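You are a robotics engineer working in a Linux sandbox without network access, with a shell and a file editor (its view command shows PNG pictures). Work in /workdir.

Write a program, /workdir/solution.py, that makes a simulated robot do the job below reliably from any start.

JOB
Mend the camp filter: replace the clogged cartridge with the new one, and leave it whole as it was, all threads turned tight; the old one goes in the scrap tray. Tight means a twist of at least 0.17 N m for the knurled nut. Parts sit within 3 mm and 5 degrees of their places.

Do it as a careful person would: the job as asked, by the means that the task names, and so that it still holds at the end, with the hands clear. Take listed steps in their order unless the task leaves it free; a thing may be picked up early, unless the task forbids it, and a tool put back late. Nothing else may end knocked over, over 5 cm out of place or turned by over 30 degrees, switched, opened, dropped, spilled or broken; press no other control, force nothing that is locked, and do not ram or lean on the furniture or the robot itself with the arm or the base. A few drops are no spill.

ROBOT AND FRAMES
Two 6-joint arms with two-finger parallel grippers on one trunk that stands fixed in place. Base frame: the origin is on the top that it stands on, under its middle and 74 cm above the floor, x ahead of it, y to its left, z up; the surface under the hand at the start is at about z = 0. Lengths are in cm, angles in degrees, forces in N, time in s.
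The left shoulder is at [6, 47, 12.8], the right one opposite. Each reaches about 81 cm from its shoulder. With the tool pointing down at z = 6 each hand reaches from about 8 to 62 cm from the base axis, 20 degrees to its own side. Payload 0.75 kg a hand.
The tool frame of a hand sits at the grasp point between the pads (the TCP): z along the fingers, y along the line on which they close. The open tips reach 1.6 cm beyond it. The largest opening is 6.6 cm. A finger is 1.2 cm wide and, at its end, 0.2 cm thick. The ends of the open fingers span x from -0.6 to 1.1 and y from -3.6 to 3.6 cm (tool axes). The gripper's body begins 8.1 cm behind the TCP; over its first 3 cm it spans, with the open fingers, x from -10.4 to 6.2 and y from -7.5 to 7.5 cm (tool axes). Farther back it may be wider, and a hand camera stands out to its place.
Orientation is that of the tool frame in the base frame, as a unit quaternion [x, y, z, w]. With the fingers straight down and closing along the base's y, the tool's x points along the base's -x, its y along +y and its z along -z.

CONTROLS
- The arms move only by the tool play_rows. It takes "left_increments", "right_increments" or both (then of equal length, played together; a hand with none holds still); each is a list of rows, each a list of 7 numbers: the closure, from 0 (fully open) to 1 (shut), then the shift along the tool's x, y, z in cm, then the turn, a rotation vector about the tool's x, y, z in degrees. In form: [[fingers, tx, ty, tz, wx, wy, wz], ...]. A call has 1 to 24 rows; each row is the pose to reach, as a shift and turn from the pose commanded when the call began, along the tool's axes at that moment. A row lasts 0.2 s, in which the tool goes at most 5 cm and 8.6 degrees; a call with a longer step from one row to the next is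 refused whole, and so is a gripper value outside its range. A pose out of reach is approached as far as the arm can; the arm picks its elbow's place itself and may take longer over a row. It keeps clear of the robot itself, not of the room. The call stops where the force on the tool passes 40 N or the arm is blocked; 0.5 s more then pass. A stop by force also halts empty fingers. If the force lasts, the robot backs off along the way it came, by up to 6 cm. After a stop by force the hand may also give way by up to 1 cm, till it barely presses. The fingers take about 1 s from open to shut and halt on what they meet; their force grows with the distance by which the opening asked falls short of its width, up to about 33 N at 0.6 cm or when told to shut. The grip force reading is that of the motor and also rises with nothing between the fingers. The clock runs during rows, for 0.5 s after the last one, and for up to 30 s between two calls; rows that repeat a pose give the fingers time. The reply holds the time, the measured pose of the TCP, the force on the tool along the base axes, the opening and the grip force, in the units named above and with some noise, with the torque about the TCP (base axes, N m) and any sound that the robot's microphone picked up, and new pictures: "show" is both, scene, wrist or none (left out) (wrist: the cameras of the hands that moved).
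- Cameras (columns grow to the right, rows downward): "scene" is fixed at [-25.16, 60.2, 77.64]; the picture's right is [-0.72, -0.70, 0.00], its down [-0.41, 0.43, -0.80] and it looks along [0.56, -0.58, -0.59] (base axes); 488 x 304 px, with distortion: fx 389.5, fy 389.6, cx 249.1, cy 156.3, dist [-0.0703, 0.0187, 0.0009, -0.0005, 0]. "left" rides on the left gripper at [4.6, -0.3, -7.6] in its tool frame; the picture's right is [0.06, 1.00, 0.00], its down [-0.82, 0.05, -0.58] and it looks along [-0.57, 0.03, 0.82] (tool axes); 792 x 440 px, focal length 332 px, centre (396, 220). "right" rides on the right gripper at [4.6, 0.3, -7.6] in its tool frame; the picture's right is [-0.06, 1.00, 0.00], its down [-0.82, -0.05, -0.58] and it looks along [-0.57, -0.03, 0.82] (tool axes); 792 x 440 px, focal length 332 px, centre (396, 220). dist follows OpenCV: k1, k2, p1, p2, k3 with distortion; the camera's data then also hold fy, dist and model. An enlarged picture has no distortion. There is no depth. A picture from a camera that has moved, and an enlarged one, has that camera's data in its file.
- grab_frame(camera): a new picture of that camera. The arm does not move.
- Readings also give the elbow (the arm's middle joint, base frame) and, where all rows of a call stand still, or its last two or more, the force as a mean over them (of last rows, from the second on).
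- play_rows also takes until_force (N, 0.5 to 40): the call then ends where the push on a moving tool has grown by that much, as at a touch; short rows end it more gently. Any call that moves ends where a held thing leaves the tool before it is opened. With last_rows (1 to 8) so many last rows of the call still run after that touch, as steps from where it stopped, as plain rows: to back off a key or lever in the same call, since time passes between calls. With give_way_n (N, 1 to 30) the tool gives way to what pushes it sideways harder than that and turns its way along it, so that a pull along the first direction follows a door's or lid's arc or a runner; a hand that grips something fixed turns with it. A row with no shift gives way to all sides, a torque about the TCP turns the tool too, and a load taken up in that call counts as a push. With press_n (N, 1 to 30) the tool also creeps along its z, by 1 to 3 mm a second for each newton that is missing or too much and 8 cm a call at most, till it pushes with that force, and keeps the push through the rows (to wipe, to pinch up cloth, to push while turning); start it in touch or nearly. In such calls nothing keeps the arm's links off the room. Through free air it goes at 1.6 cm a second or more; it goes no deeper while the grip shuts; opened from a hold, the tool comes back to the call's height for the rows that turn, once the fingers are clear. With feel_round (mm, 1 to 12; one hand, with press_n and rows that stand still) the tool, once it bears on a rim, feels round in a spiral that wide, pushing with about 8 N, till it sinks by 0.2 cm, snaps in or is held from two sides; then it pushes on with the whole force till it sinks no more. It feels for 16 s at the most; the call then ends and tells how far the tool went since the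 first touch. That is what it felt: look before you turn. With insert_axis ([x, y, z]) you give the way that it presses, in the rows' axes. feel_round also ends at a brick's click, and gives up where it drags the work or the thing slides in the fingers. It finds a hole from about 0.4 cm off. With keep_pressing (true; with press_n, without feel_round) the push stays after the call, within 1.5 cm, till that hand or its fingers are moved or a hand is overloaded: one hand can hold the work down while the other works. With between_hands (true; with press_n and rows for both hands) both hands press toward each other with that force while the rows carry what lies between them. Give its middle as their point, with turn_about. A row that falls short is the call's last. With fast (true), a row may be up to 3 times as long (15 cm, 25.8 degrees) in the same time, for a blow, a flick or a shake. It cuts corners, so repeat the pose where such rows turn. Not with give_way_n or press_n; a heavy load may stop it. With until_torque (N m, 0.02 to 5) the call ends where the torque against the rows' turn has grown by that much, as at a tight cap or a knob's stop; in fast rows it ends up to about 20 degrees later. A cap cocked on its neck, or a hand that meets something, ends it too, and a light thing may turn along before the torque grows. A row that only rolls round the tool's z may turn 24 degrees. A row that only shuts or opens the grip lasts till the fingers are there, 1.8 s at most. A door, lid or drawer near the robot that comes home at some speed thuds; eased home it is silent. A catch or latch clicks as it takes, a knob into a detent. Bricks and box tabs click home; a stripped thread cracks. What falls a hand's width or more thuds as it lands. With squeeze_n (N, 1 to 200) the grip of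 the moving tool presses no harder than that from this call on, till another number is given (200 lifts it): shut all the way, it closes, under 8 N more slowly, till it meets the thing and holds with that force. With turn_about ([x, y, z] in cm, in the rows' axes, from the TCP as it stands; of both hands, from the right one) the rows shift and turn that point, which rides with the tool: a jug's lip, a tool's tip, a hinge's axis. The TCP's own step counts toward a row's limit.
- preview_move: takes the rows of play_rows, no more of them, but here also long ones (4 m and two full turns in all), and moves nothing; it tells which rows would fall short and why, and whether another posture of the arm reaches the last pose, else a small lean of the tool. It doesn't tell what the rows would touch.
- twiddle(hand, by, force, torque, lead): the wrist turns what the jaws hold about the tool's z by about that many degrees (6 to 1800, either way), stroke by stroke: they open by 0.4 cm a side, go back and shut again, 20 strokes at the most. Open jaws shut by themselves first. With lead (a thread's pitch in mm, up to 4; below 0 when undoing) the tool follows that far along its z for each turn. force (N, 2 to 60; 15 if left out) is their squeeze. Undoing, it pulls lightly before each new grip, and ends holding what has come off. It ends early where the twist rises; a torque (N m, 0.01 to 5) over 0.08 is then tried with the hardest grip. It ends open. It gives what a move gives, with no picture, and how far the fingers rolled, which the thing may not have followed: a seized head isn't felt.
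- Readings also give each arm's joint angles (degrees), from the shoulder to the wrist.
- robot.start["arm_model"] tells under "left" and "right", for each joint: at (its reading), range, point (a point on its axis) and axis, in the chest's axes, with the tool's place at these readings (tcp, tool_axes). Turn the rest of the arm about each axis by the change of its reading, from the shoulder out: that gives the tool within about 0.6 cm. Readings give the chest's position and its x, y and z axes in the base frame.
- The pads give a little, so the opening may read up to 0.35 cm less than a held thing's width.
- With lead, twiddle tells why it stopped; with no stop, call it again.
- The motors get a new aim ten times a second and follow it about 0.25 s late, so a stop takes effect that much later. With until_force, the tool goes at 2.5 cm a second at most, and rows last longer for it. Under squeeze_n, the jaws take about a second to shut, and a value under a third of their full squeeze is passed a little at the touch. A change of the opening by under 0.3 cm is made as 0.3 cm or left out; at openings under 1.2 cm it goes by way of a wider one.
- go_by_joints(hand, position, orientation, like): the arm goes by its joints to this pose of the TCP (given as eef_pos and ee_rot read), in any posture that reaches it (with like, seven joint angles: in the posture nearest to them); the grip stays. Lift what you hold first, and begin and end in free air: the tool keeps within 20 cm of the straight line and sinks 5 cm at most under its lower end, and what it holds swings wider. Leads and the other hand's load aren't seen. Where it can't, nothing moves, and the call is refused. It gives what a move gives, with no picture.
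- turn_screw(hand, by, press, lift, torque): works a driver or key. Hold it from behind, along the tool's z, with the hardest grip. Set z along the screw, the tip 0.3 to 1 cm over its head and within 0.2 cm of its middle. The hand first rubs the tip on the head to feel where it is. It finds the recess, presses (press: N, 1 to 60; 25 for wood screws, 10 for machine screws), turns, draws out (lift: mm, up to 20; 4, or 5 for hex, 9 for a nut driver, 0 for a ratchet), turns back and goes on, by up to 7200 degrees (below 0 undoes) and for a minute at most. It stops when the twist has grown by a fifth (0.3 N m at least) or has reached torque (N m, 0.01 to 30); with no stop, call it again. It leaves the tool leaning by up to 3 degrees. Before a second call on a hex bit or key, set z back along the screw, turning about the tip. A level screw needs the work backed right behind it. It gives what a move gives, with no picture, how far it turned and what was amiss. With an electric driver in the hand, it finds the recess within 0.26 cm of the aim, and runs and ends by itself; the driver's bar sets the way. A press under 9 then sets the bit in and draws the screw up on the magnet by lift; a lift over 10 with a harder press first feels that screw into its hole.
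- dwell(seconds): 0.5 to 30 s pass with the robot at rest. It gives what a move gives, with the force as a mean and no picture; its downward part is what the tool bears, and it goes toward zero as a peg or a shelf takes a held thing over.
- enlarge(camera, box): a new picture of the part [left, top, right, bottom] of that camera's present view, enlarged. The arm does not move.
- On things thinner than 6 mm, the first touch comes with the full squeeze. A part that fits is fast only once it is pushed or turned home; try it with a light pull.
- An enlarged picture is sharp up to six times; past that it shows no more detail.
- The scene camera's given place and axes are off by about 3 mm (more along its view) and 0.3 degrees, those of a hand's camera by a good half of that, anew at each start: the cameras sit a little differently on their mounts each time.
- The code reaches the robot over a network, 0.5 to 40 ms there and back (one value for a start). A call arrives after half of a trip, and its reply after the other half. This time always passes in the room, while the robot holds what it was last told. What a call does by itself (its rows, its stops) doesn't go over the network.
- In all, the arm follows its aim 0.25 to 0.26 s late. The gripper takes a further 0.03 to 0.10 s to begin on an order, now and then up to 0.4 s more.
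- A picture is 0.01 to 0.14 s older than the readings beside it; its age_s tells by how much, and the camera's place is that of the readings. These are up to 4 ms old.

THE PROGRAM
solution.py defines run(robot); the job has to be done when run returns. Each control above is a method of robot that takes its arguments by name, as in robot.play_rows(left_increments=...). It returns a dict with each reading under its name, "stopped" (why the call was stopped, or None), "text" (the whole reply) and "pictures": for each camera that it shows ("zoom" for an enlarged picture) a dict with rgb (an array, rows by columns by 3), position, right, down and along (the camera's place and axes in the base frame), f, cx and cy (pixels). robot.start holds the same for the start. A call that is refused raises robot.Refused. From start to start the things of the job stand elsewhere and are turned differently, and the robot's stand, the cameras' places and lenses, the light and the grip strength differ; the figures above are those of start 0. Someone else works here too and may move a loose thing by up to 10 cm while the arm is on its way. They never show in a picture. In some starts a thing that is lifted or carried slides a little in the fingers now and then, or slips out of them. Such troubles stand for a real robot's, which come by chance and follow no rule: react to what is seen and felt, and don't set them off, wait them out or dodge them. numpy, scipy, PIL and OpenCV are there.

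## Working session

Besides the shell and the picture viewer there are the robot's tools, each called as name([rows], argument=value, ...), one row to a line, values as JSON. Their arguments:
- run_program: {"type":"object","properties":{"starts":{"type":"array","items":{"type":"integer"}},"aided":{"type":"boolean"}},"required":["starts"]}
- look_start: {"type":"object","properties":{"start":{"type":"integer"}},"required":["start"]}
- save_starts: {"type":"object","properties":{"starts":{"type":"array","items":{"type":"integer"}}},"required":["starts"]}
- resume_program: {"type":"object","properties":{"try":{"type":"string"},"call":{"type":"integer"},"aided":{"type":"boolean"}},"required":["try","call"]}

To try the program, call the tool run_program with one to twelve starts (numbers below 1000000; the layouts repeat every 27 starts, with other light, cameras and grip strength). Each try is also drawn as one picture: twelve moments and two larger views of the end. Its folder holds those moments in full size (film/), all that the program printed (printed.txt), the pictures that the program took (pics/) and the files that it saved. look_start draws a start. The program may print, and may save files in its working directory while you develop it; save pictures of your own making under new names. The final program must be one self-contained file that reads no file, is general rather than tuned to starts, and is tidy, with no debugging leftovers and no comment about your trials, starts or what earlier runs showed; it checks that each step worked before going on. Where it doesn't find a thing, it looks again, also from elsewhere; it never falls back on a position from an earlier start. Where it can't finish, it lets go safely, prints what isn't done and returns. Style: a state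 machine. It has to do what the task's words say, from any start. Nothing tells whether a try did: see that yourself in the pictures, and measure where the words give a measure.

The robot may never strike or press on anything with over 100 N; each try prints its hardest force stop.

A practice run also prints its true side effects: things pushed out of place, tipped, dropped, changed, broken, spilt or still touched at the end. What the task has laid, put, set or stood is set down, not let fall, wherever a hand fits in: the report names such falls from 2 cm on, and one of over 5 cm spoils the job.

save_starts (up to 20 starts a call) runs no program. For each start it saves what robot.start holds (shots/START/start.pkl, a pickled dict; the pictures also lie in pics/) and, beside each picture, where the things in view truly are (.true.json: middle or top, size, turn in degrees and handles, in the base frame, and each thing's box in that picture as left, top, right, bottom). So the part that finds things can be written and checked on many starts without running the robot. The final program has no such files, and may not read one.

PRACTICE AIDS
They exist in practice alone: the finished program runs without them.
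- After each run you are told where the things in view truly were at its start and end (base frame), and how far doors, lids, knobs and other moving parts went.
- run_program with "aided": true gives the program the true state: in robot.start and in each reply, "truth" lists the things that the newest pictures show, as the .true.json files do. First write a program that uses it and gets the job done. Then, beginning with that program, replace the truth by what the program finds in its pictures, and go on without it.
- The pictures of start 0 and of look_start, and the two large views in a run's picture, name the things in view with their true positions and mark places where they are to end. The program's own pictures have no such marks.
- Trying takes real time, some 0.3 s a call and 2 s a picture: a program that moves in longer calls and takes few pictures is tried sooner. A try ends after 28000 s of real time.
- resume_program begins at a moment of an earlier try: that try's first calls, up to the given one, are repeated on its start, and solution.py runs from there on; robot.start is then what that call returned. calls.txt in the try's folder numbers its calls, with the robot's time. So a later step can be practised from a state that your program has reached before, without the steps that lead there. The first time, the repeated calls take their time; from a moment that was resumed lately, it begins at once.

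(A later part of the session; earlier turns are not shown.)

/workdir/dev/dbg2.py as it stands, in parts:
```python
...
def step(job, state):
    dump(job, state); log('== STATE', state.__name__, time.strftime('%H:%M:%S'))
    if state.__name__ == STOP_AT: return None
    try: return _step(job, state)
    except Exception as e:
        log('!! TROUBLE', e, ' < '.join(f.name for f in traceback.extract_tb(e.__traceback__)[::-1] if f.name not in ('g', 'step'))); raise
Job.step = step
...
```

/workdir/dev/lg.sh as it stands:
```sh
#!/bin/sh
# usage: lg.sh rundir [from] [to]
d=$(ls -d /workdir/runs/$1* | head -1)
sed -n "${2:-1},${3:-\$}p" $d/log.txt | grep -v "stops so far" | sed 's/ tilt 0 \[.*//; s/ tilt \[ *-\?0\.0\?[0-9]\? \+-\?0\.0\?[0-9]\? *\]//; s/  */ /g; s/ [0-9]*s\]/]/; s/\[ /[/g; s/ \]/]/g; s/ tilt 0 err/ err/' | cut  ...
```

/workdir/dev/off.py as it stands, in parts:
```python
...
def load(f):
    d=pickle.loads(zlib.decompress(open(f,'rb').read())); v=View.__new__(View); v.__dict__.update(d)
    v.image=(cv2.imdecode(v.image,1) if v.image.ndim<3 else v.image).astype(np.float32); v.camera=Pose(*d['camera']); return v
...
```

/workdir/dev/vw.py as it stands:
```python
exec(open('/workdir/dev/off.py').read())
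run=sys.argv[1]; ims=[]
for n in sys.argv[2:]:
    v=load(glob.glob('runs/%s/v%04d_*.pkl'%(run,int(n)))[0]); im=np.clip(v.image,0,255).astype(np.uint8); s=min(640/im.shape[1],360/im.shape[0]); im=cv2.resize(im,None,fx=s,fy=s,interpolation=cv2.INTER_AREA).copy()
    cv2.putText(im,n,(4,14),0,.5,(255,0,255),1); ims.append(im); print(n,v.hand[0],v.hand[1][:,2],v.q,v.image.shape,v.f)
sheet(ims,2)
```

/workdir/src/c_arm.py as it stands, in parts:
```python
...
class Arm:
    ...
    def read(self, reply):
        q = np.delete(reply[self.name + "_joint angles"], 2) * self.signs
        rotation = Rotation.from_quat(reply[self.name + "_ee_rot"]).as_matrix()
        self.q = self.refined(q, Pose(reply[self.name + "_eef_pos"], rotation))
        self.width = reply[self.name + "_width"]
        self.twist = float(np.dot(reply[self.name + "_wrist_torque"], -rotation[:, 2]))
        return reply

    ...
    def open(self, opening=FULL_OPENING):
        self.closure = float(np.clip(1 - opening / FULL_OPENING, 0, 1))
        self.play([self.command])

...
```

run_program(starts=[0,1,2,4,5,11,12,14,16,20,21,26], aided=true)

```text
start 0: the program ran to its end; ended at 1231 s after 931 calls; force stops 0; side effects: none; picture: runs/038_start0/film.png
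truly, at the start (base frame, cm): new cartridge middle [27.3, -34.5, 4.3], turned -44.0 degrees; carbon block middle [22.0, -10.0, 13.2], turned -90.0 degrees; strainer disc middle [22.0, -10.0, 14.5], turned -90.0 degrees; filter dome middle [22.0, -10.0, 10.0], turned -90.0 degrees; yoke bar middle [22.0, -10.0, 17.5], turned -90.0 degrees; knurled nut middle [22.0, -4.8, 18.8], turned -90.0 degrees; knurled nut middle [22.0, -15.2, 18.8], turned -90.0 degrees; clogged cartridge middle [22.0, -10.0, 8.1], turned -90.0 degrees; scrap top [23.0, 17.0, 0.4], turned -90.0 degrees; filter base middle [22.0, -10.0, 9.4], turned -90.0 degrees; scrap tray middle [23.0, 17.0, 1.3], turned -90.0 degrees
truly, at the end (base frame, cm): 
Setback: dev drop
Setback: the far nut is not seen in the hand
Setback: the far nut did not stay where it was put
Setback: dev drop
Setback: dev drop
Setback: the far nut sits askew in the fingers
Setback: the far nut is not seen in the hand
Setback: the far nut sits askew in the fingers
Setback: the far nut is not seen in the hand
Not done: the near nut is not tight
Not done: the far nut is not on the filter
calls 931 clock 1231.4

start 1: the program ran to its end; ended at 1229 s after 926 calls; force stops 0; side effects: none; picture: runs/038_start1/film.png
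truly, at the start (base frame, cm): new cartridge middle [30.4, -37.2, 4.3], turned 25.0 degrees; carbon block middle [22.0, -10.0, 13.2], turned -90.0 degrees; strainer disc middle [22.0, -10.0, 14.5], turned -90.0 degrees; filter dome middle [22.0, -10.0, 10.0], turned -90.0 degrees; yoke bar middle [22.0, -10.0, 17.5], turned -90.0 degrees; knurled nut middle [22.0, -4.8, 18.8], turned -90.0 degrees; knurled nut middle [22.0, -15.2, 18.8], turned -90.0 degrees; clogged cartridge middle [22.0, -10.0, 8.1], turned -90.0 degrees; scrap top [23.0, 17.0, 0.4], turned -90.0 degrees; filter base middle [22.0, -10.0, 9.4], turned -90.0 degrees; filter leaflet middle [46.9, 18.0, 13.3], turned -72.0 degrees; scrap tray middle [23.0, 17.0, 1.3], turned -90.0 degrees
truly, at the end (base frame, cm): new cartridge middle [22.0, -10.0, 8.1], turned -175.0 degrees; seal ring middle [22.0, -10.0, 11.2], turned -90.0 degrees; carbon block middle [22.1, -10.0, 13.2], turned -90.0 degrees; strainer disc middle [22.1, -10.0, 14.5], turned -90.0 degrees; filter dome middle [22.1, -10.0, 10.0], turned 168.0 degrees; yoke bar middle [21.9, -10.1, 17.5], turned -90.0 degrees; knurled nut middle [22.0, -4.8, 18.9], turned -173.0 degrees; knurled nut middle [22.0, -15.2, 18.8], turned 94.0 degrees; clogged cartridge middle [23.0, 17.0, 4.7], turned -51.0 degrees; scrap top [23.0, 16.9, 0.4], turned -90.0 degrees; filter leaflet middle [46.9, 18.0, 13.3], turned -72.0 degrees; scrap tray middle [23.0, 16.9, 1.3], turned -90.0 degrees
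Setback: dev drop
Setback: dev drop
Setback: dev drop
calls 926 clock 1228.6

start 2: the program ran to its end; ended at 836 s after 666 calls; force stops 0; side effects: wf base was pushed out of place; wf bowl is still touched; picture: runs/038_start2/film.png
truly, at the start (base frame, cm): new cartridge middle [32.2, -15.5, 4.3], turned -122.0 degrees; seal ring middle [32.0, 5.0, 11.2], turned -90.0 degrees; carbon block middle [32.0, 5.0, 13.2], turned -90.0 degrees; strainer disc middle [32.0, 5.0, 14.5], turned -90.0 degrees; filter dome middle [32.0, 5.0, 10.0], turned -90.0 degrees; yoke bar middle [32.0, 5.0, 17.5], turned -90.0 degrees; knurled nut middle [32.0, 10.2, 18.8], turned -90.0 degrees; knurled nut middle [32.0, -0.2, 18.8], turned -90.0 degrees; clogged cartridge middle [32.0, 5.0, 8.1], turned -90.0 degrees; scrap top [33.0, 32.0, 0.4], turned -90.0 degrees; scrap tray middle [33.0, 32.0, 1.3], turned -90.0 degrees; filter base middle [32.0, 5.0, 9.4], turned -90.0 degrees; filter leaflet middle [57.4, 27.6, 13.3], turned -84.0 degrees
truly, at the end (base frame, cm): new cartridge middle [32.1, -8.8, 8.1], turned -100.0 degrees; carbon block middle [32.1, -8.9, 13.2], turned -97.0 degrees; strainer disc middle [32.1, -8.9, 14.5], turned -93.0 degrees; filter dome middle [20.3, -43.2, 3.0], turned -150.0 degrees; yoke bar middle [41.1, -30.9, 0.5], turned -156.0 degrees; knurled nut middle [23.4, -28.9, 0.9], turned -62.0 degrees; knurled nut middle [15.3, -4.2, 0.9], turned -34.0 degrees; clogged cartridge middle [32.8, 32.1, 4.7], turned -46.0 degrees; scrap top [33.0, 32.0, 0.4], turned -90.0 degrees; scrap tray middle [33.0, 32.0, 1.3], turned -90.0 degrees; filter leaflet middle [57.4, 27.6, 13.3], turned -84.0 degrees
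Setback: dev drop
Setback: dev drop
Setback: dev drop
Setback: there is no room for the hand at the dome
Setback: there is no room for the hand at the dome
Setback: there is no room for the hand at the dome
Not done: the dome is not on the filter
Not done: the yoke is not on the filter
Not done: the near nut is not on the filter
Not done: the far nut is not on the filter
calls 666 clock 835.6

start 4: the program ran to its end; ended at 1071 s after 791 calls; force stops 0; side effects: wf base was pushed out of place; picture: runs/038_start4/film.png
truly, at the start (base frame, cm): new cartridge middle [15.3, -13.3, 4.3], turned -98.0 degrees; carbon block middle [22.0, 5.0, 13.2], turned -90.0 degrees; strainer disc middle [22.0, 5.0, 14.5], turned -90.0 degrees; filter dome middle [22.0, 5.0, 10.0], turned -90.0 degrees; yoke bar middle [22.0, 5.0, 17.5], turned -90.0 degrees; knurled nut middle [22.0, 10.2, 18.8], turned -90.0 degrees; knurled nut middle [22.0, -0.2, 18.8], turned -90.0 degrees; clogged cartridge middle [22.0, 5.0, 8.1], turned -90.0 degrees; scrap top [23.0, 32.0, 0.4], turned -90.0 degrees; filter leaflet middle [48.8, 31.4, 13.3], turned -84.0 degrees; scrap tray middle [23.0, 32.0, 1.3], turned -90.0 degrees; filter base middle [22.0, 5.0, 9.4], turned -90.0 degrees
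truly, at the end (base frame, cm): new cartridge middle [22.6, -4.9, 8.1], turned -56.0 degrees; seal ring middle [22.6, -4.9, 11.2], turned -84.0 degrees; carbon block middle [22.6, -4.9, 13.2], turned -95.0 degrees; strainer disc middle [22.7, -4.9, 14.5], turned -95.0 degrees; filter dome middle [61.8, -51.9, 2.9], turned 103.0 degrees; yoke bar middle [34.8, -41.7, 0.5], turned -169.0 degrees; knurled nut middle [24.8, -26.9, 0.9], turned -50.0 degrees; knurled nut middle [36.3, -18.8, 0.9], turned -92.0 degrees; clogged cartridge middle [22.8, 32.3, 4.7], turned -93.0 degrees; scrap top [23.0, 32.0, 0.4], turned -90.0 degrees; filter leaflet middle [48.8, 31.4, 13.3], turned -84.0 degrees; scrap tray middle [23.0, 32.0, 1.3], turned -90.0 degrees
Setback: dev drop
Setback: the dome is nowhere to be seen
Setback: dev drop
Setback: the dome is nowhere to be seen
Setback: the dome is nowhere to be seen
Setback: the dome is nowhere to be seen
Setback: the dome is nowhere to be seen
Not done: the dome is not on the filter
Not done: the yoke is not on the filter
Not done: the near nut is not on the filter
Not done: the far nut is not on the filter
calls 791 clock 1071.0

start 5: the program ran to its end; ended at 1296 s after 1019 calls; force stops 2, the hardest at 40 N; side effects: none; picture: runs/038_start5/film.png
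truly, at the start (base frame, cm): new cartridge middle [39.6, -26.6, 4.3], turned 10.0 degrees; carbon block middle [37.0, -10.0, 13.2], turned -90.0 degrees; strainer disc middle [37.0, -10.0, 14.5], turned -90.0 degrees; filter dome middle [37.0, -10.0, 10.0], turned -90.0 degrees; yoke bar middle [37.0, -10.0, 17.5], turned -90.0 degrees; knurled nut middle [37.0, -4.8, 18.8], turned -90.0 degrees; knurled nut middle [37.0, -15.2, 18.8], turned -90.0 degrees; clogged cartridge middle [37.0, -10.0, 8.1], turned -90.0 degrees; scrap top [38.0, 17.0, 0.4], turned -90.0 degrees; filter base middle [37.0, -10.0, 9.4], turned -90.0 degrees; scrap tray middle [38.0, 17.0, 1.3], turned -90.0 degrees
truly, at the end (base frame, cm): new cartridge middle [36.7, -10.4, 8.1], turned 98.0 degrees; carbon block middle [36.7, -10.5, 13.2], turned -92.0 degrees; strainer disc middle [36.8, -10.5, 14.5], turned -91.0 degrees; filter dome middle [36.7, -10.4, 10.0], turned -93.0 degrees; yoke bar middle [36.7, -10.4, 17.5], turned -92.0 degrees; knurled nut middle [36.8, -5.2, 18.9], turned 113.0 degrees; knurled nut middle [36.5, -15.6, 18.8], turned 66.0 degrees; clogged cartridge middle [37.8, 17.1, 4.7], turned -64.0 degrees; scrap top [38.0, 17.0, 0.4], turned -90.0 degrees; scrap tray middle [38.0, 17.0, 1.3], turned -90.0 degrees
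Setback: dev drop
Setback: dev drop
Setback: dev drop
Setback: the right arm was stopped: stopped in row 4 (right hand): the force on the tool passed its limit at 40 N (the readings are from after the stop); the commanded pose is now the measured one
Setback: the right arm was stopped: stopped in row 5 (right hand): the force on the tool passed its limit at 40 N (the readings are from after the stop); the commanded pose is now the measured one
calls 1019 clock 1296.0

start 11: the program ran to its end; ended at 1294 s after 1012 calls; force stops 0; side effects: none; picture: runs/038_start11/film.png
truly, at the start (base frame, cm): new cartridge middle [14.2, -32.4, 4.3], turned -56.0 degrees; carbon block middle [22.0, -5.0, 13.2], turned -90.0 degrees; strainer disc middle [22.0, -5.0, 14.5], turned -90.0 degrees; filter dome middle [22.0, -5.0, 10.0], turned -90.0 degrees; yoke bar middle [22.0, -5.0, 17.5], turned -90.0 degrees; knurled nut middle [22.0, 0.2, 18.8], turned -90.0 degrees; knurled nut middle [22.0, -10.2, 18.8], turned -90.0 degrees; clogged cartridge middle [22.0, -5.0, 8.1], turned -90.0 degrees; scrap top [23.0, 22.0, 0.4], turned -90.0 degrees; filter base middle [22.0, -5.0, 9.4], turned -90.0 degrees; scrap tray middle [23.0, 22.0, 1.3], turned -90.0 degrees; filter leaflet middle [48.7, 14.3, 13.3], turned -81.0 degrees
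truly, at the end (base frame, cm): new cartridge middle [22.3, -5.1, 8.1], turned -56.0 degrees; seal ring middle [22.3, -5.2, 11.2], turned -92.0 degrees; carbon block middle [22.3, -5.2, 13.2], turned -92.0 degrees; strainer disc middle [22.4, -5.1, 14.5], turned -93.0 degrees; filter dome middle [22.3, -5.2, 10.0], turned -94.0 degrees; yoke bar middle [22.2, -5.1, 17.5], turned -90.0 degrees; knurled nut middle [22.3, 0.1, 18.9], turned -175.0 degrees; knurled nut middle [22.2, -10.3, 18.8], turned 86.0 degrees; clogged cartridge middle [23.2, 22.0, 4.7], turned -35.0 degrees; scrap top [23.0, 22.0, 0.4], turned -90.0 degrees; scrap tray middle [23.0, 22.0, 1.3], turned -90.0 degrees
Setback: dev drop
Setback: dev drop
Setback: dev drop
Setback: the filter is not where it was
calls 1012 clock 1294.3

start 12: the program ran to its end; ended at 875 s after 676 calls; force stops 0; side effects: wf base was pushed out of place; picture: runs/038_start12/film.png
truly, at the start (base frame, cm): new cartridge middle [37.7, -22.7, 4.3], turned 168.0 degrees; carbon block middle [37.0, -5.0, 13.2], turned -90.0 degrees; strainer disc middle [37.0, -5.0, 14.5], turned -90.0 degrees; filter dome middle [37.0, -5.0, 10.0], turned -90.0 degrees; yoke bar middle [37.0, -5.0, 17.5], turned -90.0 degrees; knurled nut middle [37.0, 0.2, 18.8], turned -90.0 degrees; knurled nut middle [37.0, -10.2, 18.8], turned -90.0 degrees; clogged cartridge middle [37.0, -5.0, 8.1], turned -90.0 degrees; scrap top [38.0, 22.0, 0.4], turned -90.0 degrees; filter base middle [37.0, -5.0, 9.4], turned -90.0 degrees; scrap tray middle [38.0, 22.0, 1.3], turned -90.0 degrees
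truly, at the end (base frame, cm): new cartridge middle [36.9, -12.3, 8.1], turned 179.0 degrees; seal ring middle [36.9, -12.4, 11.2], turned -93.0 degrees; carbon block middle [36.9, -12.4, 13.2], turned -96.0 degrees; strainer disc middle [36.9, -12.4, 14.5], turned -96.0 degrees; filter dome middle [60.3, -33.6, 3.0], turned -57.0 degrees; yoke bar middle [47.5, -34.5, 0.5], turned -163.0 degrees; knurled nut middle [31.8, -32.9, 0.9], turned -48.0 degrees; knurled nut middle [20.2, -21.4, 0.9], turned -2.0 degrees; clogged cartridge middle [37.6, 22.0, 4.7], turned -39.0 degrees; scrap top [38.0, 22.0, 0.4], turned -90.0 degrees; scrap tray middle [38.0, 22.0, 1.3], turned -90.0 degrees
Setback: dev drop
Setback: the dome is not under the hand
Setback: dev drop
Setback: the dome is not under the hand
Setback: the dome is not under the hand
Setback: the dome is not under the hand
Setback: the dome is not under the hand
Not done: the dome is not on the filter
Not done: the yoke is not on the filter
Not done: the near nut is not on the filter
Not done: the far nut is not on the filter
calls 676 clock 875.4

start 14: the program ran to its end; ended at 736 s after 601 calls; force stops 1, the hardest at 46 N; side effects: none; picture: runs/038_start14/film.png
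truly, at the start (base frame, cm): new cartridge middle [31.7, -35.2, 4.3], turned 155.0 degrees; carbon block middle [37.0, -15.0, 13.2], turned -90.0 degrees; strainer disc middle [37.0, -15.0, 14.5], turned -90.0 degrees; filter dome middle [37.0, -15.0, 10.0], turned -90.0 degrees; yoke bar middle [37.0, -15.0, 17.5], turned -90.0 degrees; knurled nut middle [37.0, -9.8, 18.8], turned -90.0 degrees; knurled nut middle [37.0, -20.2, 18.8], turned -90.0 degrees; clogged cartridge middle [37.0, -15.0, 8.1], turned -90.0 degrees; scrap top [38.0, 12.0, 0.4], turned -90.0 degrees; filter base middle [37.0, -15.0, 9.4], turned -90.0 degrees
truly, at the end (base frame, cm): new cartridge middle [37.0, -15.1, 8.1], turned -176.0 degrees; seal ring middle [20.8, -15.3, 1.7], turned -82.0 degrees; carbon block middle [38.3, -48.9, 1.6], turned -149.0 degrees; strainer disc middle [38.3, -48.9, 2.9], turned -149.0 degrees; filter dome middle [22.0, -52.6, 3.0], turned -3.0 degrees; yoke bar middle [48.2, -34.6, 0.5], turned -163.0 degrees; knurled nut middle [19.8, -5.5, 0.9], turned 8.0 degrees; knurled nut middle [21.0, -16.8, 0.9], turned 22.0 degrees; clogged cartridge middle [37.9, 12.2, 4.7], turned -97.0 degrees; scrap top [38.0, 12.0, 0.4], turned -90.0 degrees; filter base middle [37.0, -15.0, 9.4], turned -90.0 degrees
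Setback: dev drop
Setback: the right arm was stopped: stopped in row 16 (right hand): the force on the tool passed its limit at 46 N (the readings are from after the stop); the commanded pose is now the measured one
Setback: dev drop
Setback: the seal ring is nowhere to be seen
Setback: the seal ring is not under the hand
Setback: the seal ring is not under the hand
Setback: the seal ring is not under the hand
Setback: the seal ring is not under the hand
Not done: the seal ring is not on the filter
Not done: the carbon block is not on the filter
Not done: the dome is not on the filter
Not done: the yoke is not on the filter
Not done: the near nut is not on the filter
Not done: the far nut is not on the filter
calls 601 clock 735.6

start 16: the program ran to its end; ended at 766 s after 603 calls; force stops 0; side effects: none; picture: runs/038_start16/film.png
truly, at the start (base frame, cm): new cartridge middle [9.1, -29.6, 4.3], turned 118.0 degrees; carbon block middle [27.0, -15.0, 13.2], turned -90.0 degrees; strainer disc middle [27.0, -15.0, 14.5], turned -90.0 degrees; filter dome middle [27.0, -15.0, 10.0], turned -90.0 degrees; yoke bar middle [27.0, -15.0, 17.5], turned -90.0 degrees; knurled nut middle [27.0, -9.8, 18.8], turned -90.0 degrees; knurled nut middle [27.0, -20.2, 18.8], turned -90.0 degrees; clogged cartridge middle [27.0, -15.0, 8.1], turned -90.0 degrees; scrap top [28.0, 12.0, 0.4], turned -90.0 degrees; filter base middle [27.0, -15.0, 9.4], turned -90.0 degrees
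truly, at the end (base frame, cm): new cartridge middle [11.5, -17.4, 2.1], turned -155.0 degrees; seal ring middle [43.0, -23.7, 0.4], turned -112.0 degrees; carbon block middle [49.8, -43.8, 1.6], turned -141.0 degrees; strainer disc middle [49.8, -43.8, 2.9], turned -141.0 degrees; filter dome middle [34.8, -64.9, 7.0], turned -177.0 degrees; yoke bar middle [31.7, -46.9, 0.5], turned 180.0 degrees; knurled nut middle [34.1, -36.7, 0.9], turned -55.0 degrees; knurled nut middle [8.6, -18.6, 0.9], turned 3.0 degrees; clogged cartridge middle [28.1, 12.1, 4.7], turned -47.0 degrees; scrap top [28.0, 12.0, 0.4], turned -90.0 degrees; filter base middle [27.0, -15.0, 9.4], turned -90.0 degrees
Setback: dev drop
Setback: the new cartridge does not sit right
Setback: dev drop
Setback: nothing was felt under the load
Setback: nothing was felt under the load
Not done: the seal ring is not on the filter
Not done: the carbon block is not on the filter
Not done: the dome is not on the filter
Not done: the yoke is not on the filter
Not done: the near nut is not on the filter
Not done: the far nut is not on the filter
calls 603 clock 765.9

start 20: the program ran to its end; ended at 1247 s after 969 calls; force stops 0; side effects: none; picture: runs/038_start20/film.png
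truly, at the start (base frame, cm): new cartridge middle [48.8, -18.1, 4.3], turned -131.0 degrees; seal ring middle [37.0, 5.0, 11.2], turned -90.0 degrees; carbon block middle [37.0, 5.0, 13.2], turned -90.0 degrees; strainer disc middle [37.0, 5.0, 14.5], turned -90.0 degrees; filter dome middle [37.0, 5.0, 10.0], turned -90.0 degrees; yoke bar middle [37.0, 5.0, 17.5], turned -90.0 degrees; knurled nut middle [37.0, 10.2, 18.8], turned -90.0 degrees; knurled nut middle [37.0, -0.2, 18.8], turned -90.0 degrees; clogged cartridge middle [37.0, 5.0, 8.1], turned -90.0 degrees; scrap top [38.0, 32.0, 0.4], turned -90.0 degrees; filter base middle [37.0, 5.0, 9.4], turned -90.0 degrees; scrap tray middle [38.0, 32.0, 1.3], turned -90.0 degrees; filter leaflet middle [56.7, 28.3, 13.3], turned -95.0 degrees
truly, at the end (base frame, cm): new cartridge middle [37.5, 4.1, 8.1], turned 130.0 degrees; seal ring middle [37.5, 4.2, 11.2], turned -1.0 degrees; carbon block middle [37.5, 4.2, 13.2], turned -90.0 degrees; strainer disc middle [37.5, 4.2, 14.5], turned -89.0 degrees; filter dome middle [37.4, 4.1, 10.0], turned -91.0 degrees; yoke bar middle [37.5, 4.1, 17.5], turned -91.0 degrees; knurled nut middle [37.6, 9.3, 18.9], turned 179.0 degrees; knurled nut middle [37.5, -1.1, 18.8], turned 70.0 degrees; clogged cartridge middle [37.6, 31.9, 4.7], turned -39.0 degrees; scrap top [38.0, 32.0, 0.4], turned -90.0 degrees; scrap tray middle [38.0, 32.0, 1.3], turned -90.0 degrees; filter leaflet middle [56.7, 28.3, 13.3], turned -95.0 degrees
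Setback: dev drop
Setback: dev drop
Setback: dev drop
calls 969 clock 1247.1

start 21: the program ran to its end; ended at 513 s after 389 calls; force stops 0; side effects: wf base was pushed out of place; picture: runs/038_start21/film.png
truly, at the start (base frame, cm): new cartridge middle [14.8, -7.4, 4.3], turned -96.0 degrees; carbon block middle [27.0, 5.0, 13.2], turned -90.0 degrees; strainer disc middle [27.0, 5.0, 14.5], turned -90.0 degrees; filter dome middle [27.0, 5.0, 10.0], turned -90.0 degrees; yoke bar middle [27.0, 5.0, 17.5], turned -90.0 degrees; knurled nut middle [27.0, 10.2, 18.8], turned -90.0 degrees; knurled nut middle [27.0, -0.2, 18.8], turned -90.0 degrees; clogged cartridge middle [27.0, 5.0, 8.1], turned -90.0 degrees; scrap top [28.0, 32.0, 0.4], turned -90.0 degrees; filter leaflet middle [50.0, 31.9, 13.3], turned -86.0 degrees; scrap tray middle [28.0, 32.0, 1.3], turned -90.0 degrees; filter base middle [27.0, 5.0, 9.4], turned -90.0 degrees
truly, at the end (base frame, cm): new cartridge middle [48.5, -37.7, 4.3], turned -68.0 degrees; seal ring middle [27.0, -6.3, 11.2], turned -95.0 degrees; carbon block middle [27.0, -6.2, 13.2], turned -95.0 degrees; strainer disc middle [26.9, -6.2, 14.5], turned -95.0 degrees; filter dome middle [27.0, -6.2, 10.0], turned -95.0 degrees; yoke bar middle [31.6, -37.4, 0.5], turned -160.0 degrees; knurled nut middle [28.5, -27.7, 0.9], turned -44.0 degrees; knurled nut middle [10.7, -17.7, 0.9], turned 10.0 degrees; clogged cartridge middle [27.0, -6.3, 8.1], turned -95.0 degrees; scrap top [28.0, 32.0, 0.4], turned -90.0 degrees; filter leaflet middle [50.0, 31.9, 13.3], turned -86.0 degrees; scrap tray middle [28.0, 32.0, 1.3], turned -90.0 degrees
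Setback: dev drop
Setback: the dome is nowhere to be seen
Setback: the carbon block is not under the hand
Setback: the carbon block is not under the hand
Not done: the clogged cartridge is not in the scrap tray
Not done: the new cartridge is not on the filter
Not done: the dome is not on the filter
Not done: the yoke is not on the filter
Not done: the near nut is not on the filter
Not done: the far nut is not on the filter
calls 389 clock 513.3

start 26: the program ran to its end; ended at 1031 s after 814 calls; force stops 0; side effects: none; picture: runs/038_start26/film.png
truly, at the start (base frame, cm): new cartridge middle [24.1, -17.2, 4.3], turned 161.0 degrees; carbon block middle [37.0, -10.0, 13.2], turned -90.0 degrees; strainer disc middle [37.0, -10.0, 14.5], turned -90.0 degrees; filter dome middle [37.0, -10.0, 10.0], turned -90.0 degrees; yoke bar middle [37.0, -10.0, 17.5], turned -90.0 degrees; knurled nut middle [37.0, -4.8, 18.8], turned -90.0 degrees; knurled nut middle [37.0, -15.2, 18.8], turned -90.0 degrees; clogged cartridge middle [37.0, -10.0, 8.1], turned -90.0 degrees; scrap top [38.0, 17.0, 0.4], turned -90.0 degrees; filter base middle [37.0, -10.0, 9.4], turned -90.0 degrees; scrap tray middle [38.0, 17.0, 1.3], turned -90.0 degrees
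truly, at the end (base frame, cm): 
Setback: dev drop
Setback: the far nut is not seen in the hand
Setback: the far nut is not seen in the hand
Setback: dev drop
Setback: dev drop
Setback: the clogged cartridge is not under the hand
Setback: the clogged cartridge did not stay where it was put
Setback: the clogged cartridge is nowhere to be seen
Setback: the clogged cartridge is nowhere to be seen
Setback: the clogged cartridge is nowhere to be seen
Setback: the clogged cartridge is nowhere to be seen
Setback: the clogged cartridge is nowhere to be seen
Not done: the clogged cartridge is not in the scrap tray
Not done: the new cartridge is not on the filter
Not done: the seal ring is not on the filter
Not done: the carbon block is not on the filter
Not done: the dome is not on the filter
Not done: the yoke is not on the filter
Not done: the near nut is not on the filter
Not done: the far nut is not on the filter
calls 814 clock 1030.5
```

```bash
cd /workdir; for s in 0 1 2 4 5 11 12 14 16 20 21 26; do echo "-- $s"; grep -h "DROPPED\|TROUBLE" runs/038_start$s/log.txt | grep -v "dev drop" | sed 's/ [0-9]*s\]/]/; s/  */ /g; s/!! TROUBLE/!/; s/stopped in row.*measured one//' | cut -c1-190 | uniq -f1; done
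```

```text
-- 0
[208] DROPPED far nut sweep at [29.37 -9.7 20.92] filter [ 23.29 -10.19] [([41.9, 6.2, 0.9], 180), ([38.6, -18.4, 0.9], 0)]
[245] ! the far nut is not seen in the hand inspect < pick < put_right < take < recover
[268] ! the far nut did not stay where it was put set_down < park < recover
[548] DROPPED dome sweep at [ 39.2 -37.35 21.02] filter [23.34 -9.97] [([38.1, -36.7, 7.0], 0)]
[662] DROPPED near nut rise at [ 39.68 -18.84 13.99] filter [ 23.33 -10.06] [([40.1, -32.6, 0.9], 180), ([38.5, -18.6, 0.9], 0)]
[753] ! the far nut sits askew in the fingers start_nut < start_nuts
[807] ! the far nut is not seen in the hand inspect < line_up < start_nut < start_nuts
[863] ! the far nut sits askew in the fingers start_nut < start_nuts
[909] ! the far nut is not seen in the hand inspect < line_up < start_nut < start_nuts
-- 1
[373] DROPPED new cartridge rise at [ 30.58 -36.94 5.18] filter [21.94 -9.68] [([28.9, -31.5, 2.1], 90)]
[575] DROPPED dome sweep at [ 39.77 -31.1 21.01] filter [21.93 -9.7 ] [([39.6, -30.9, 7.0], 0)]
[611] DROPPED dome sweep at [ 32.35 -18.14 20.84] filter [21.95 -9.69] [([32.2, -18.0, 7.0], 0)]
-- 2
[301] DROPPED dome rise at [33.31 -9.03 18.68] filter [33.48 -8.91] [([32.0, -9.0, 10.0], 0)]
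[379] DROPPED seal ring rise at [33.4 -8.79 14.76] filter [33.53 -8.87] [([32.0, -8.8, 11.2], 0)]
[603] DROPPED dome sweep at [ 49.01 -34.51 20.98] filter [33.55 -8.87] [([20.3, -43.2, 3.0], 90)]
[631] ! there is no room for the hand at the dome put_right < take < recover
[643] ! there is no room for the hand at the dome put_right < take < put_together
-- 4
[297] DROPPED dome sweep at [ 49.85 -39.24 21.01] filter [22.11 -4.06] [([61.8, -51.9, 2.9], 90)]
[342] ! the dome is nowhere to be seen find < take < recover
[509] DROPPED seal ring sweep at [ 17.36 -18.7 21.04] filter [22.08 -3.93] [([17.8, -19.5, 0.4], 0)]
[646] ! the dome is nowhere to be seen find < take < put_together
-- 5
[65] DROPPED new cartridge rise at [ 39.17 -26.7 13.68] filter [ 36.76 -10.09] [([39.5, -26.7, 4.3], 0)]
[307] DROPPED yoke sweep at [ 45.74 -26.09 20.93] filter [ 36.37 -11.79] [([46.0, -26.1, 0.5], 0)]
[431] DROPPED clogged cartridge rise at [ 36.22 -11.98 17.99] filter [ 36.4 -11.83] [([36.5, -11.8, 8.1], 0)]
[758] ! the right arm was stopped:  play < trim < line_up < start_nut < start_nuts
[804] ! the right arm was stopped:  play < follow < follow < follow2 < nod < start_nut < start_nuts
-- 11
[275] DROPPED dome rise at [22.15 -4.95 20.23] filter [22.42 -5.02] [([22.0, -4.9, 10.0], 0)]
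[433] DROPPED new cartridge sweep at [ 39.52 -18.73 20.79] filter [22.43 -5. ] [([39.3, -18.2, 4.3], 0)]
[500] DROPPED seal ring sweep at [ 43.79 -26.98 21.08] filter [22.41 -4.93] [([22.6, -33.9, 1.9], 90)]
[575] ! the filter is not where it was look_at_filter < line_up < fit < put_together
-- 12
[302] DROPPED dome sweep at [ 50.6 -40.03 20.92] filter [ 37.88 -12.28] [([60.3, -33.6, 3.0], 90)]
[332] ! the dome is not under the hand close_on < pick < put_right < take < recover
[499] DROPPED seal ring rise at [ 10.55 -21.34 17.85] filter [ 37.89 -12.22] [([10.5, -21.7, 0.4], 0)]
[589] ! the dome is not under the hand close_on < pick < put_right < take < put_together
-- 14
[259] DROPPED dome sweep at [ 41.76 -28.8 20.81] filter [ 36.83 -15.1 ] [([21.9, -51.4, 3.0], 90)]
[301] ! the right arm was stopped:  play < follow < follow < follow2 < nod < settle < close_on < pick < put_right < take < recover
[354] DROPPED seal ring sweep at [ 30.34 -14.48 21.11] filter [ 36.84 -15.12] [([20.8, -15.3, 1.7], 47)]
[416] ! the seal ring is nowhere to be seen find < take < recover
[533] ! the seal ring is not under the hand close_on < pick < put_right < take < put_together
-- 16
[67] DROPPED new cartridge sweep at [ 13.42 -26.22 20.95] filter [ 27.18 -14.77] [([13.6, -26.4, 4.3], 0)]
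[449] ! the new cartridge does not sit right fit < put_together
[481] DROPPED seal ring sweep at [ 45.23 -36.67 20.99] filter [ 27.18 -14.62] [([44.2, -36.3, 0.4], 0)]
[527] ! nothing was felt under the load touch_down < fit < put_together
-- 20
[317] DROPPED carbon block rise at [ 37.32 -11.94 14.64] filter [ 37.34 -11.87] [([36.9, -11.7, 13.2], 0)]
[373] DROPPED seal ring sweep at [ 21.29 -14. 21. ] filter [ 37.31 -11.84] [([20.5, -13.8, 0.4], 0)]
[524] DROPPED seal ring sweep at [ 26.44 -12.36 21.01] filter [ 37.34 -11.77] [([27.4, -12.9, 0.4], 180)]
-- 21
[297] DROPPED dome rise at [27.69 -6.32 16.99] filter [27.62 -6.35] [([26.9, -6.2, 10.0], 0)]
[345] ! the dome is nowhere to be seen find < take < recover
[362] ! the carbon block is not under the hand close_on < pick < take < take_apart
-- 26
[228] DROPPED far nut sweep at [ 34.72 -29.3 21.09] filter [ 36.64 -11.71] [([65.1, -40.9, 0.9], 180), ([22.4, -6.6, 0.9], 0)]
[260] ! the far nut is not seen in the hand inspect < pick < put_right < take < recover
[272] ! the far nut is not seen in the hand inspect < set_down < park < recover
[336] DROPPED dome rise at [ 36.48 -11.75 18.7 ] filter [ 36.68 -11.7 ] []
[469] DROPPED clogged cartridge sweep at [18.65 3.07 20.96] filter [ 36.68 -11.73] []
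[491] ! the clogged cartridge is not under the hand close_on < pick < put_right < take < recover
[564] ! the clogged cartridge did not stay where it was put set_down < scrap_old
[611] ! the clogged cartridge is nowhere to be seen find < take < scrap_old
```

```bash
cd /workdir; sh -c 'n=$(grep -n "does not sit right" runs/038_start16/log.txt | head -1 | cut -d: -f1); dev/lg.sh 038_start16 $((n-32)) $((n+36))' | grep -v free_hand | cut -c1-140; echo; sh -c 'n=$(grep -n "DROPPED" runs/038_start21/log.txt | head -1 | cut -d: -f1); dev/lg.sh 038_start21 $((n-4)) $((n+14))'
```

```text
[407] sees clogged cartridge True 163/0.91 [2.51 0.01 5.64] tilt [0.07 0.11] true [28.0, 12.0, 8.2] err [0.18 0.21 0.12]
[407] inspect clogged cartridge [2.51 0.01 5.64] [-0.5 -0. -0.87] true [28.0, 12.0, 8.2] err [0.18 0.21 0.12]
[409] nod 0.45 -> 0.20 z 6.61 F [-7.6, 11.3, 4.4]
[410] nod 0.45 -> -0.01 z 6.61 F [-5.1, 5.1, 9.5]
[414] sees clogged cartridge True 157/0.96 [28.25 12.37 0.48] true [28.1, 12.1, 4.7] err [0.15 0.26 0.08]
[417] == STATE put_together 20:44:31
[417] take r new cartridge
[417] find r new cartridge
[419] sees new cartridge True 82/0.94 [46.14 -28.82 -0.07] true [45.9, -29.1, 4.3] err [0.24 0.28 -0.07]
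[419] close_on r new cartridge 24.39 0.00
[423] sees new cartridge True 172/0.99 [46.17 -29.09 -0.11] true [45.9, -29.1, 4.3] err [0.27 0.01 -0.11]
[425] sees new cartridge True 200/0.90 [46.17 -29.13 -0.03] tilt [0.12 0.04] true [45.9, -29.1, 4.3] err [0.28 -0.03 -0.03]
[427] nod -0.14 -> -0.15 z 6.26 F [10.3, 5.9, -3.3]
[427] settled [-0.02 -0.05 0.01] [-0.14 -0.12 0.38]
[428] shut 3.96 21.5 F [1.6, 0.4, -0.5]
[430] sees new cartridge True 143/0.82 [0.29 0.04 7.08] tilt [0.14 0.02] true [45.8, -29.1, 4.5] err [0.3 -0.05 -0.01]
[431] fit new cartridge
[432] sees new cartridge True 136/0.78 [0.28 0.04 7.09] true [45.8, -29.1, 25.2] err [0.29 0.02 -0.07]
[436] filter r True 291/0.92 F [27.29 -14.68] 89.9 err [0.29 0.32] -0.1
[436] sees new cartridge True 106/0.73 [0.31 0.06 7.04] tilt [0.14 0.13] true [27.0, -15.0, 11.6] err [0.3 0.32 0.01]
[436] line_up new cartridge 54.89 1.40 [0. 0. 0.]
[438] filter r True 263/0.90 F [27.3 -14.67] 90.0 err [0.3 0.33] -0.0
[438] sees new cartridge True 104/0.72 [0.31 0.07 7.03] true [27.0, -15.0, 10.2] err [0.33 0.35 -0.02]
[439] settled [-0.05 0.01 -0.06] [-0.06 0.26 -0.1]
[440] nod 0.45 -> 0.56 z 11.95 F [-3.6, -7.0, -1.6]
[441] nod 0.45 -> 0.44 z 11.51 F [-2.4, -3.4, 2.6]
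[443] nod 0.45 -> 0.23 z 10.79 F [-2.4, -4.2, 6.2]
[444] nod 0.45 -> 0.00 z 10.79 F [-1.6, -4.5, 9.6]
[446] filter r True 240/0.92 F [27.34 -14.67] 90.0 err [0.34 0.33] -0.0
[446] sees new cartridge True 112/0.82 [0.32 0.04 7.03] tilt [0.78 0.96] true [27.0, -15.0, 8.1] tilt 1 err [0.32 0.34 -0.03]
[449] filter r True 447/0.93 F [27.34 -14.67] 90.0 err [0.34 0.33] -0.0
[449] sees new cartridge False 35/0.37 [-0.07 0.08 3.7] true [25.5, -14.3, 9.2] tilt 8 err [1.76 -0.43 -1.2]
[449] !! TROUBLE the new cartridge does not sit right fit < put_together
[449] == STATE recover 20:45:01
[459] view_filter
[461] filter r True 182/0.92 F [27.18 -14.62] 89.9 err [0.18 0.38] -0.1
[461] == STATE put_together 20:45:10
[461] take r seal ring
[461] find r seal ring
[463] sees seal ring True 44/1.00 [47.09 -55.75 0.18] true [47.0, -55.6, 0.4] err [0.09 -0.15 0.18]
[463] close_on r seal ring -12.00 0.00
[467] sees seal ring True 115/1.00 [47.13 -55.84 0.02] true [47.0, -55.6, 0.4] err [0.13 -0.24 0.02]
[469] sees seal ring True 135/1.00 [47.08 -55.85 0.07] true [47.0, -55.6, 0.4] err [0.08 -0.25 0.07]
[470] settled [-0.02 -0.05 -0.07] [-0.04 0.12 0.44]
[471] shut 3.62 5.7 F [4.3, -0.3, -0.1]
[473] sees seal ring True 92/0.94 [0.19 0.03 1.75] true [46.9, -55.6, 1.3] err [0.12 -0.32 0.05]
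[474] fit seal ring
[475] sees seal ring True 95/0.95 [0.17 0.02 1.78] tilt [0.24 -0.07] true [46.9, -55.7, 21.3] err [0.05 -0.26 0.03]
[477] ROBOT: play_rows None ['heard: thud']
[479] shut 0.0 26.1 F [8.8, 3.5, 1.1]
[481] DROPPED seal ring sweep at [45.23 -36.67 20.99] filter [27.18 -14.62] [([44.2, -36.3, 0.4], 0)]
[481] !! TROUBLE dev drop follow2 < sweep < travel < hold_over < fit < put_together
[481] == STATE recover 20:45:30
[490] view_filter
[492] filter r True 128/0.87 F [27.09 -14.59] 90.0 err [0.09 0.41] 0.0
[492] fell_back seal ring
[492] take r seal ring
[492] find r seal ring
[494] spot seal ring True as 0 155 [44.64 -36.32 0.04] true [44.2, -36.3, 0.4] err [0.44 -0.02 0.04]
[494] examine r seal ring 
[497] spot seal ring True as 0 12 [44.25 -36.19 0.24] true [44.2, -36.3, 0.4] err [0.05 0.11 0.24]
[497] close_on r seal ring -24.19 0.00
[501] sees seal ring True 112/1.00 [44.5 -36.46 -0.03] true [44.2, -36.3, 0.4] err [0.3 -0.16 -0.03]
[503] sees seal ring True 134/1.00 [44.51 -36.47 0.07] true [44.2, -36.3, 0.4] err [0.31 -0.17 0.07]
[504] settled [0.02 -0.03 0.09] [-0.02 0.19 0.03]

[289] shut 5.79 19.3 F [-7.4, -13.8, -0.2]
[291] sees dome True 191/0.66 [1.25 -0.07 11.5] tilt [0.22 0.04] true [27.1, -6.1, 22.4] err [0.59 -0.18 0.03]
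[293] ROBOT: play_rows None ['heard: thud']
[295] shut 0.0 4.2 F [-8.1, -17.2, -14.4]
[297] DROPPED dome rise at [27.69 -6.32 16.99] filter [27.62 -6.35] [([26.9, -6.2, 10.0], 0)]
[297] !! TROUBLE dev drop follow2 < move < rise < pick < take < take_apart
[297] == STATE recover 20:43:00
[297] free_hand l
[301] free_hand r
[306] view_filter
[308] filter r True 95/0.85 F [27.61 -6.28] 85.6 err [0.61 0.02] -0.4
[308] fell_back dome
[312] filter r True 257/0.93 F [27.6 -6.4] 85.4 err [0.6 -0.1] -0.6
[312] sees dome False 61/0.59 [0. 0. 3.] true [26.9, -6.2, 10.0] err [0.7 -0.2 0.]
[312] take r dome
[312] find r dome
[315] spot dome False as 0 0 [27.78 -6.47 0.] true [26.9, -6.2, 10.0] err [0.88 -0.27 -3.]
[317] spot dome False as 0 0 [27.78 -6.47 0.] true [26.9, -6.2, 10.0] err [0.88 -0.27 -3.]
[319] spot dome False as 0 0 [27.78 -6.47 0.] true [26.9, -6.2, 10.0] err [0.88 -0.27 -3.]
```

```bash
cd /workdir; python3 dev/vw.py 038_start16 446 449 461; sed -n '/^\[44[4-9]/p' runs/038_start16/follow.txt | cut -c1-60; sed -n 443,452p runs/038_start16/calls.txt | tr '\n' ';'; python3 - <<'E'
exec(open('/workdir/dev/off.py').read())
for n in (446,449,461,463):
    v=load(glob.glob('/workdir/runs/038_start16/v%04d_*.pkl'%n)[0]); print(n,v.width,v.truth.get('new cartridge'))
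E
cp pics/m.png pics/m1.png; python3 dev/vw.py 038_start21 308 312
```

```text
446 [ 27.53 -14.4   10.84] [-0.01 -0.02 -1.  ] [ 58.03  10.1  100.67  -2.86  70.14   0.63] (440, 792, 3) 332.2
449 [ 27.48 -14.47  14.25] [-0.01 -0.02 -1.  ] [58.08  8.03 96.58 -2.94 76.39  0.42] (440, 792, 3) 332.2
461 [ 18.53 -27.91  26.1 ] [ 0.05  0.07 -1.  ] [ 58.07 -28.1  111.14  -2.61  91.8   -0.58] (440, 792, 3) 332.2
[444, "right", "follow2", 1.0, [58.001, 10.095, 100.771, -2.
[445, "right", "follow2", 1.0, [58.001, 10.095, 100.771, -2.
[448, "right", "follow2", 0.13636363636363624, [58.016, 10.1
443 580.2 s play_rows;444 581.4 s play_rows;445 582.1 s play_rows;446 582.1 s grab_frame;447 583.1 s play_rows;448 585.0 s play_rows;449 585.0 s grab_frame;450 585.8 s play_rows;451 587.1 s play_rows;452 589.0 s play_rows;446 3.96 [{'name': 'new cartridge', 'centre': [27.0, -15.0, 8.1], 'size': [4.2, 4.2, 8.6], 'yaw': 67.0, 'tilt': 1, 'foot_top_z': [3.8, 12.5]}]
449 5.68 [{'name': 'new cartridge', 'centre': [25.5, -14.3, 9.2], 'size': [4.2, 4.2, 8.6], 'yaw': 67.0, 'tilt': 8, 'foot_top_z': [4.6, 13.7]}]
461 6.56 [{'name': 'new cartridge', 'centre': [11.5, -17.4, 2.1], 'size': [4.2, 4.2, 8.6], 'yaw': -155.0, 'tilt': 90, 'foot_top_z': [-0.9, 5.0]}]
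463 6.56 [{'name': 'new cartridge', 'centre': [11.5, -17.4, 2.1], 'size': [4.2, 4.2, 8.6], 'yaw': -155.0, 'tilt': 90, 'foot_top_z': [-0.9, 5.0]}]
308 [ 20.04 -20.58  26.06] [ 0.04  0.08 -1.  ] [ 62.23 -14.67  99.79   0.4   90.56  -1.83] (440, 792, 3) 332.2
312 [27.64 -6.19 22.05] [ 0.06  0.08 -1.  ] [62.74 16.4  69.72 -0.64 88.89  9.94] (440, 792, 3) 332.2
```

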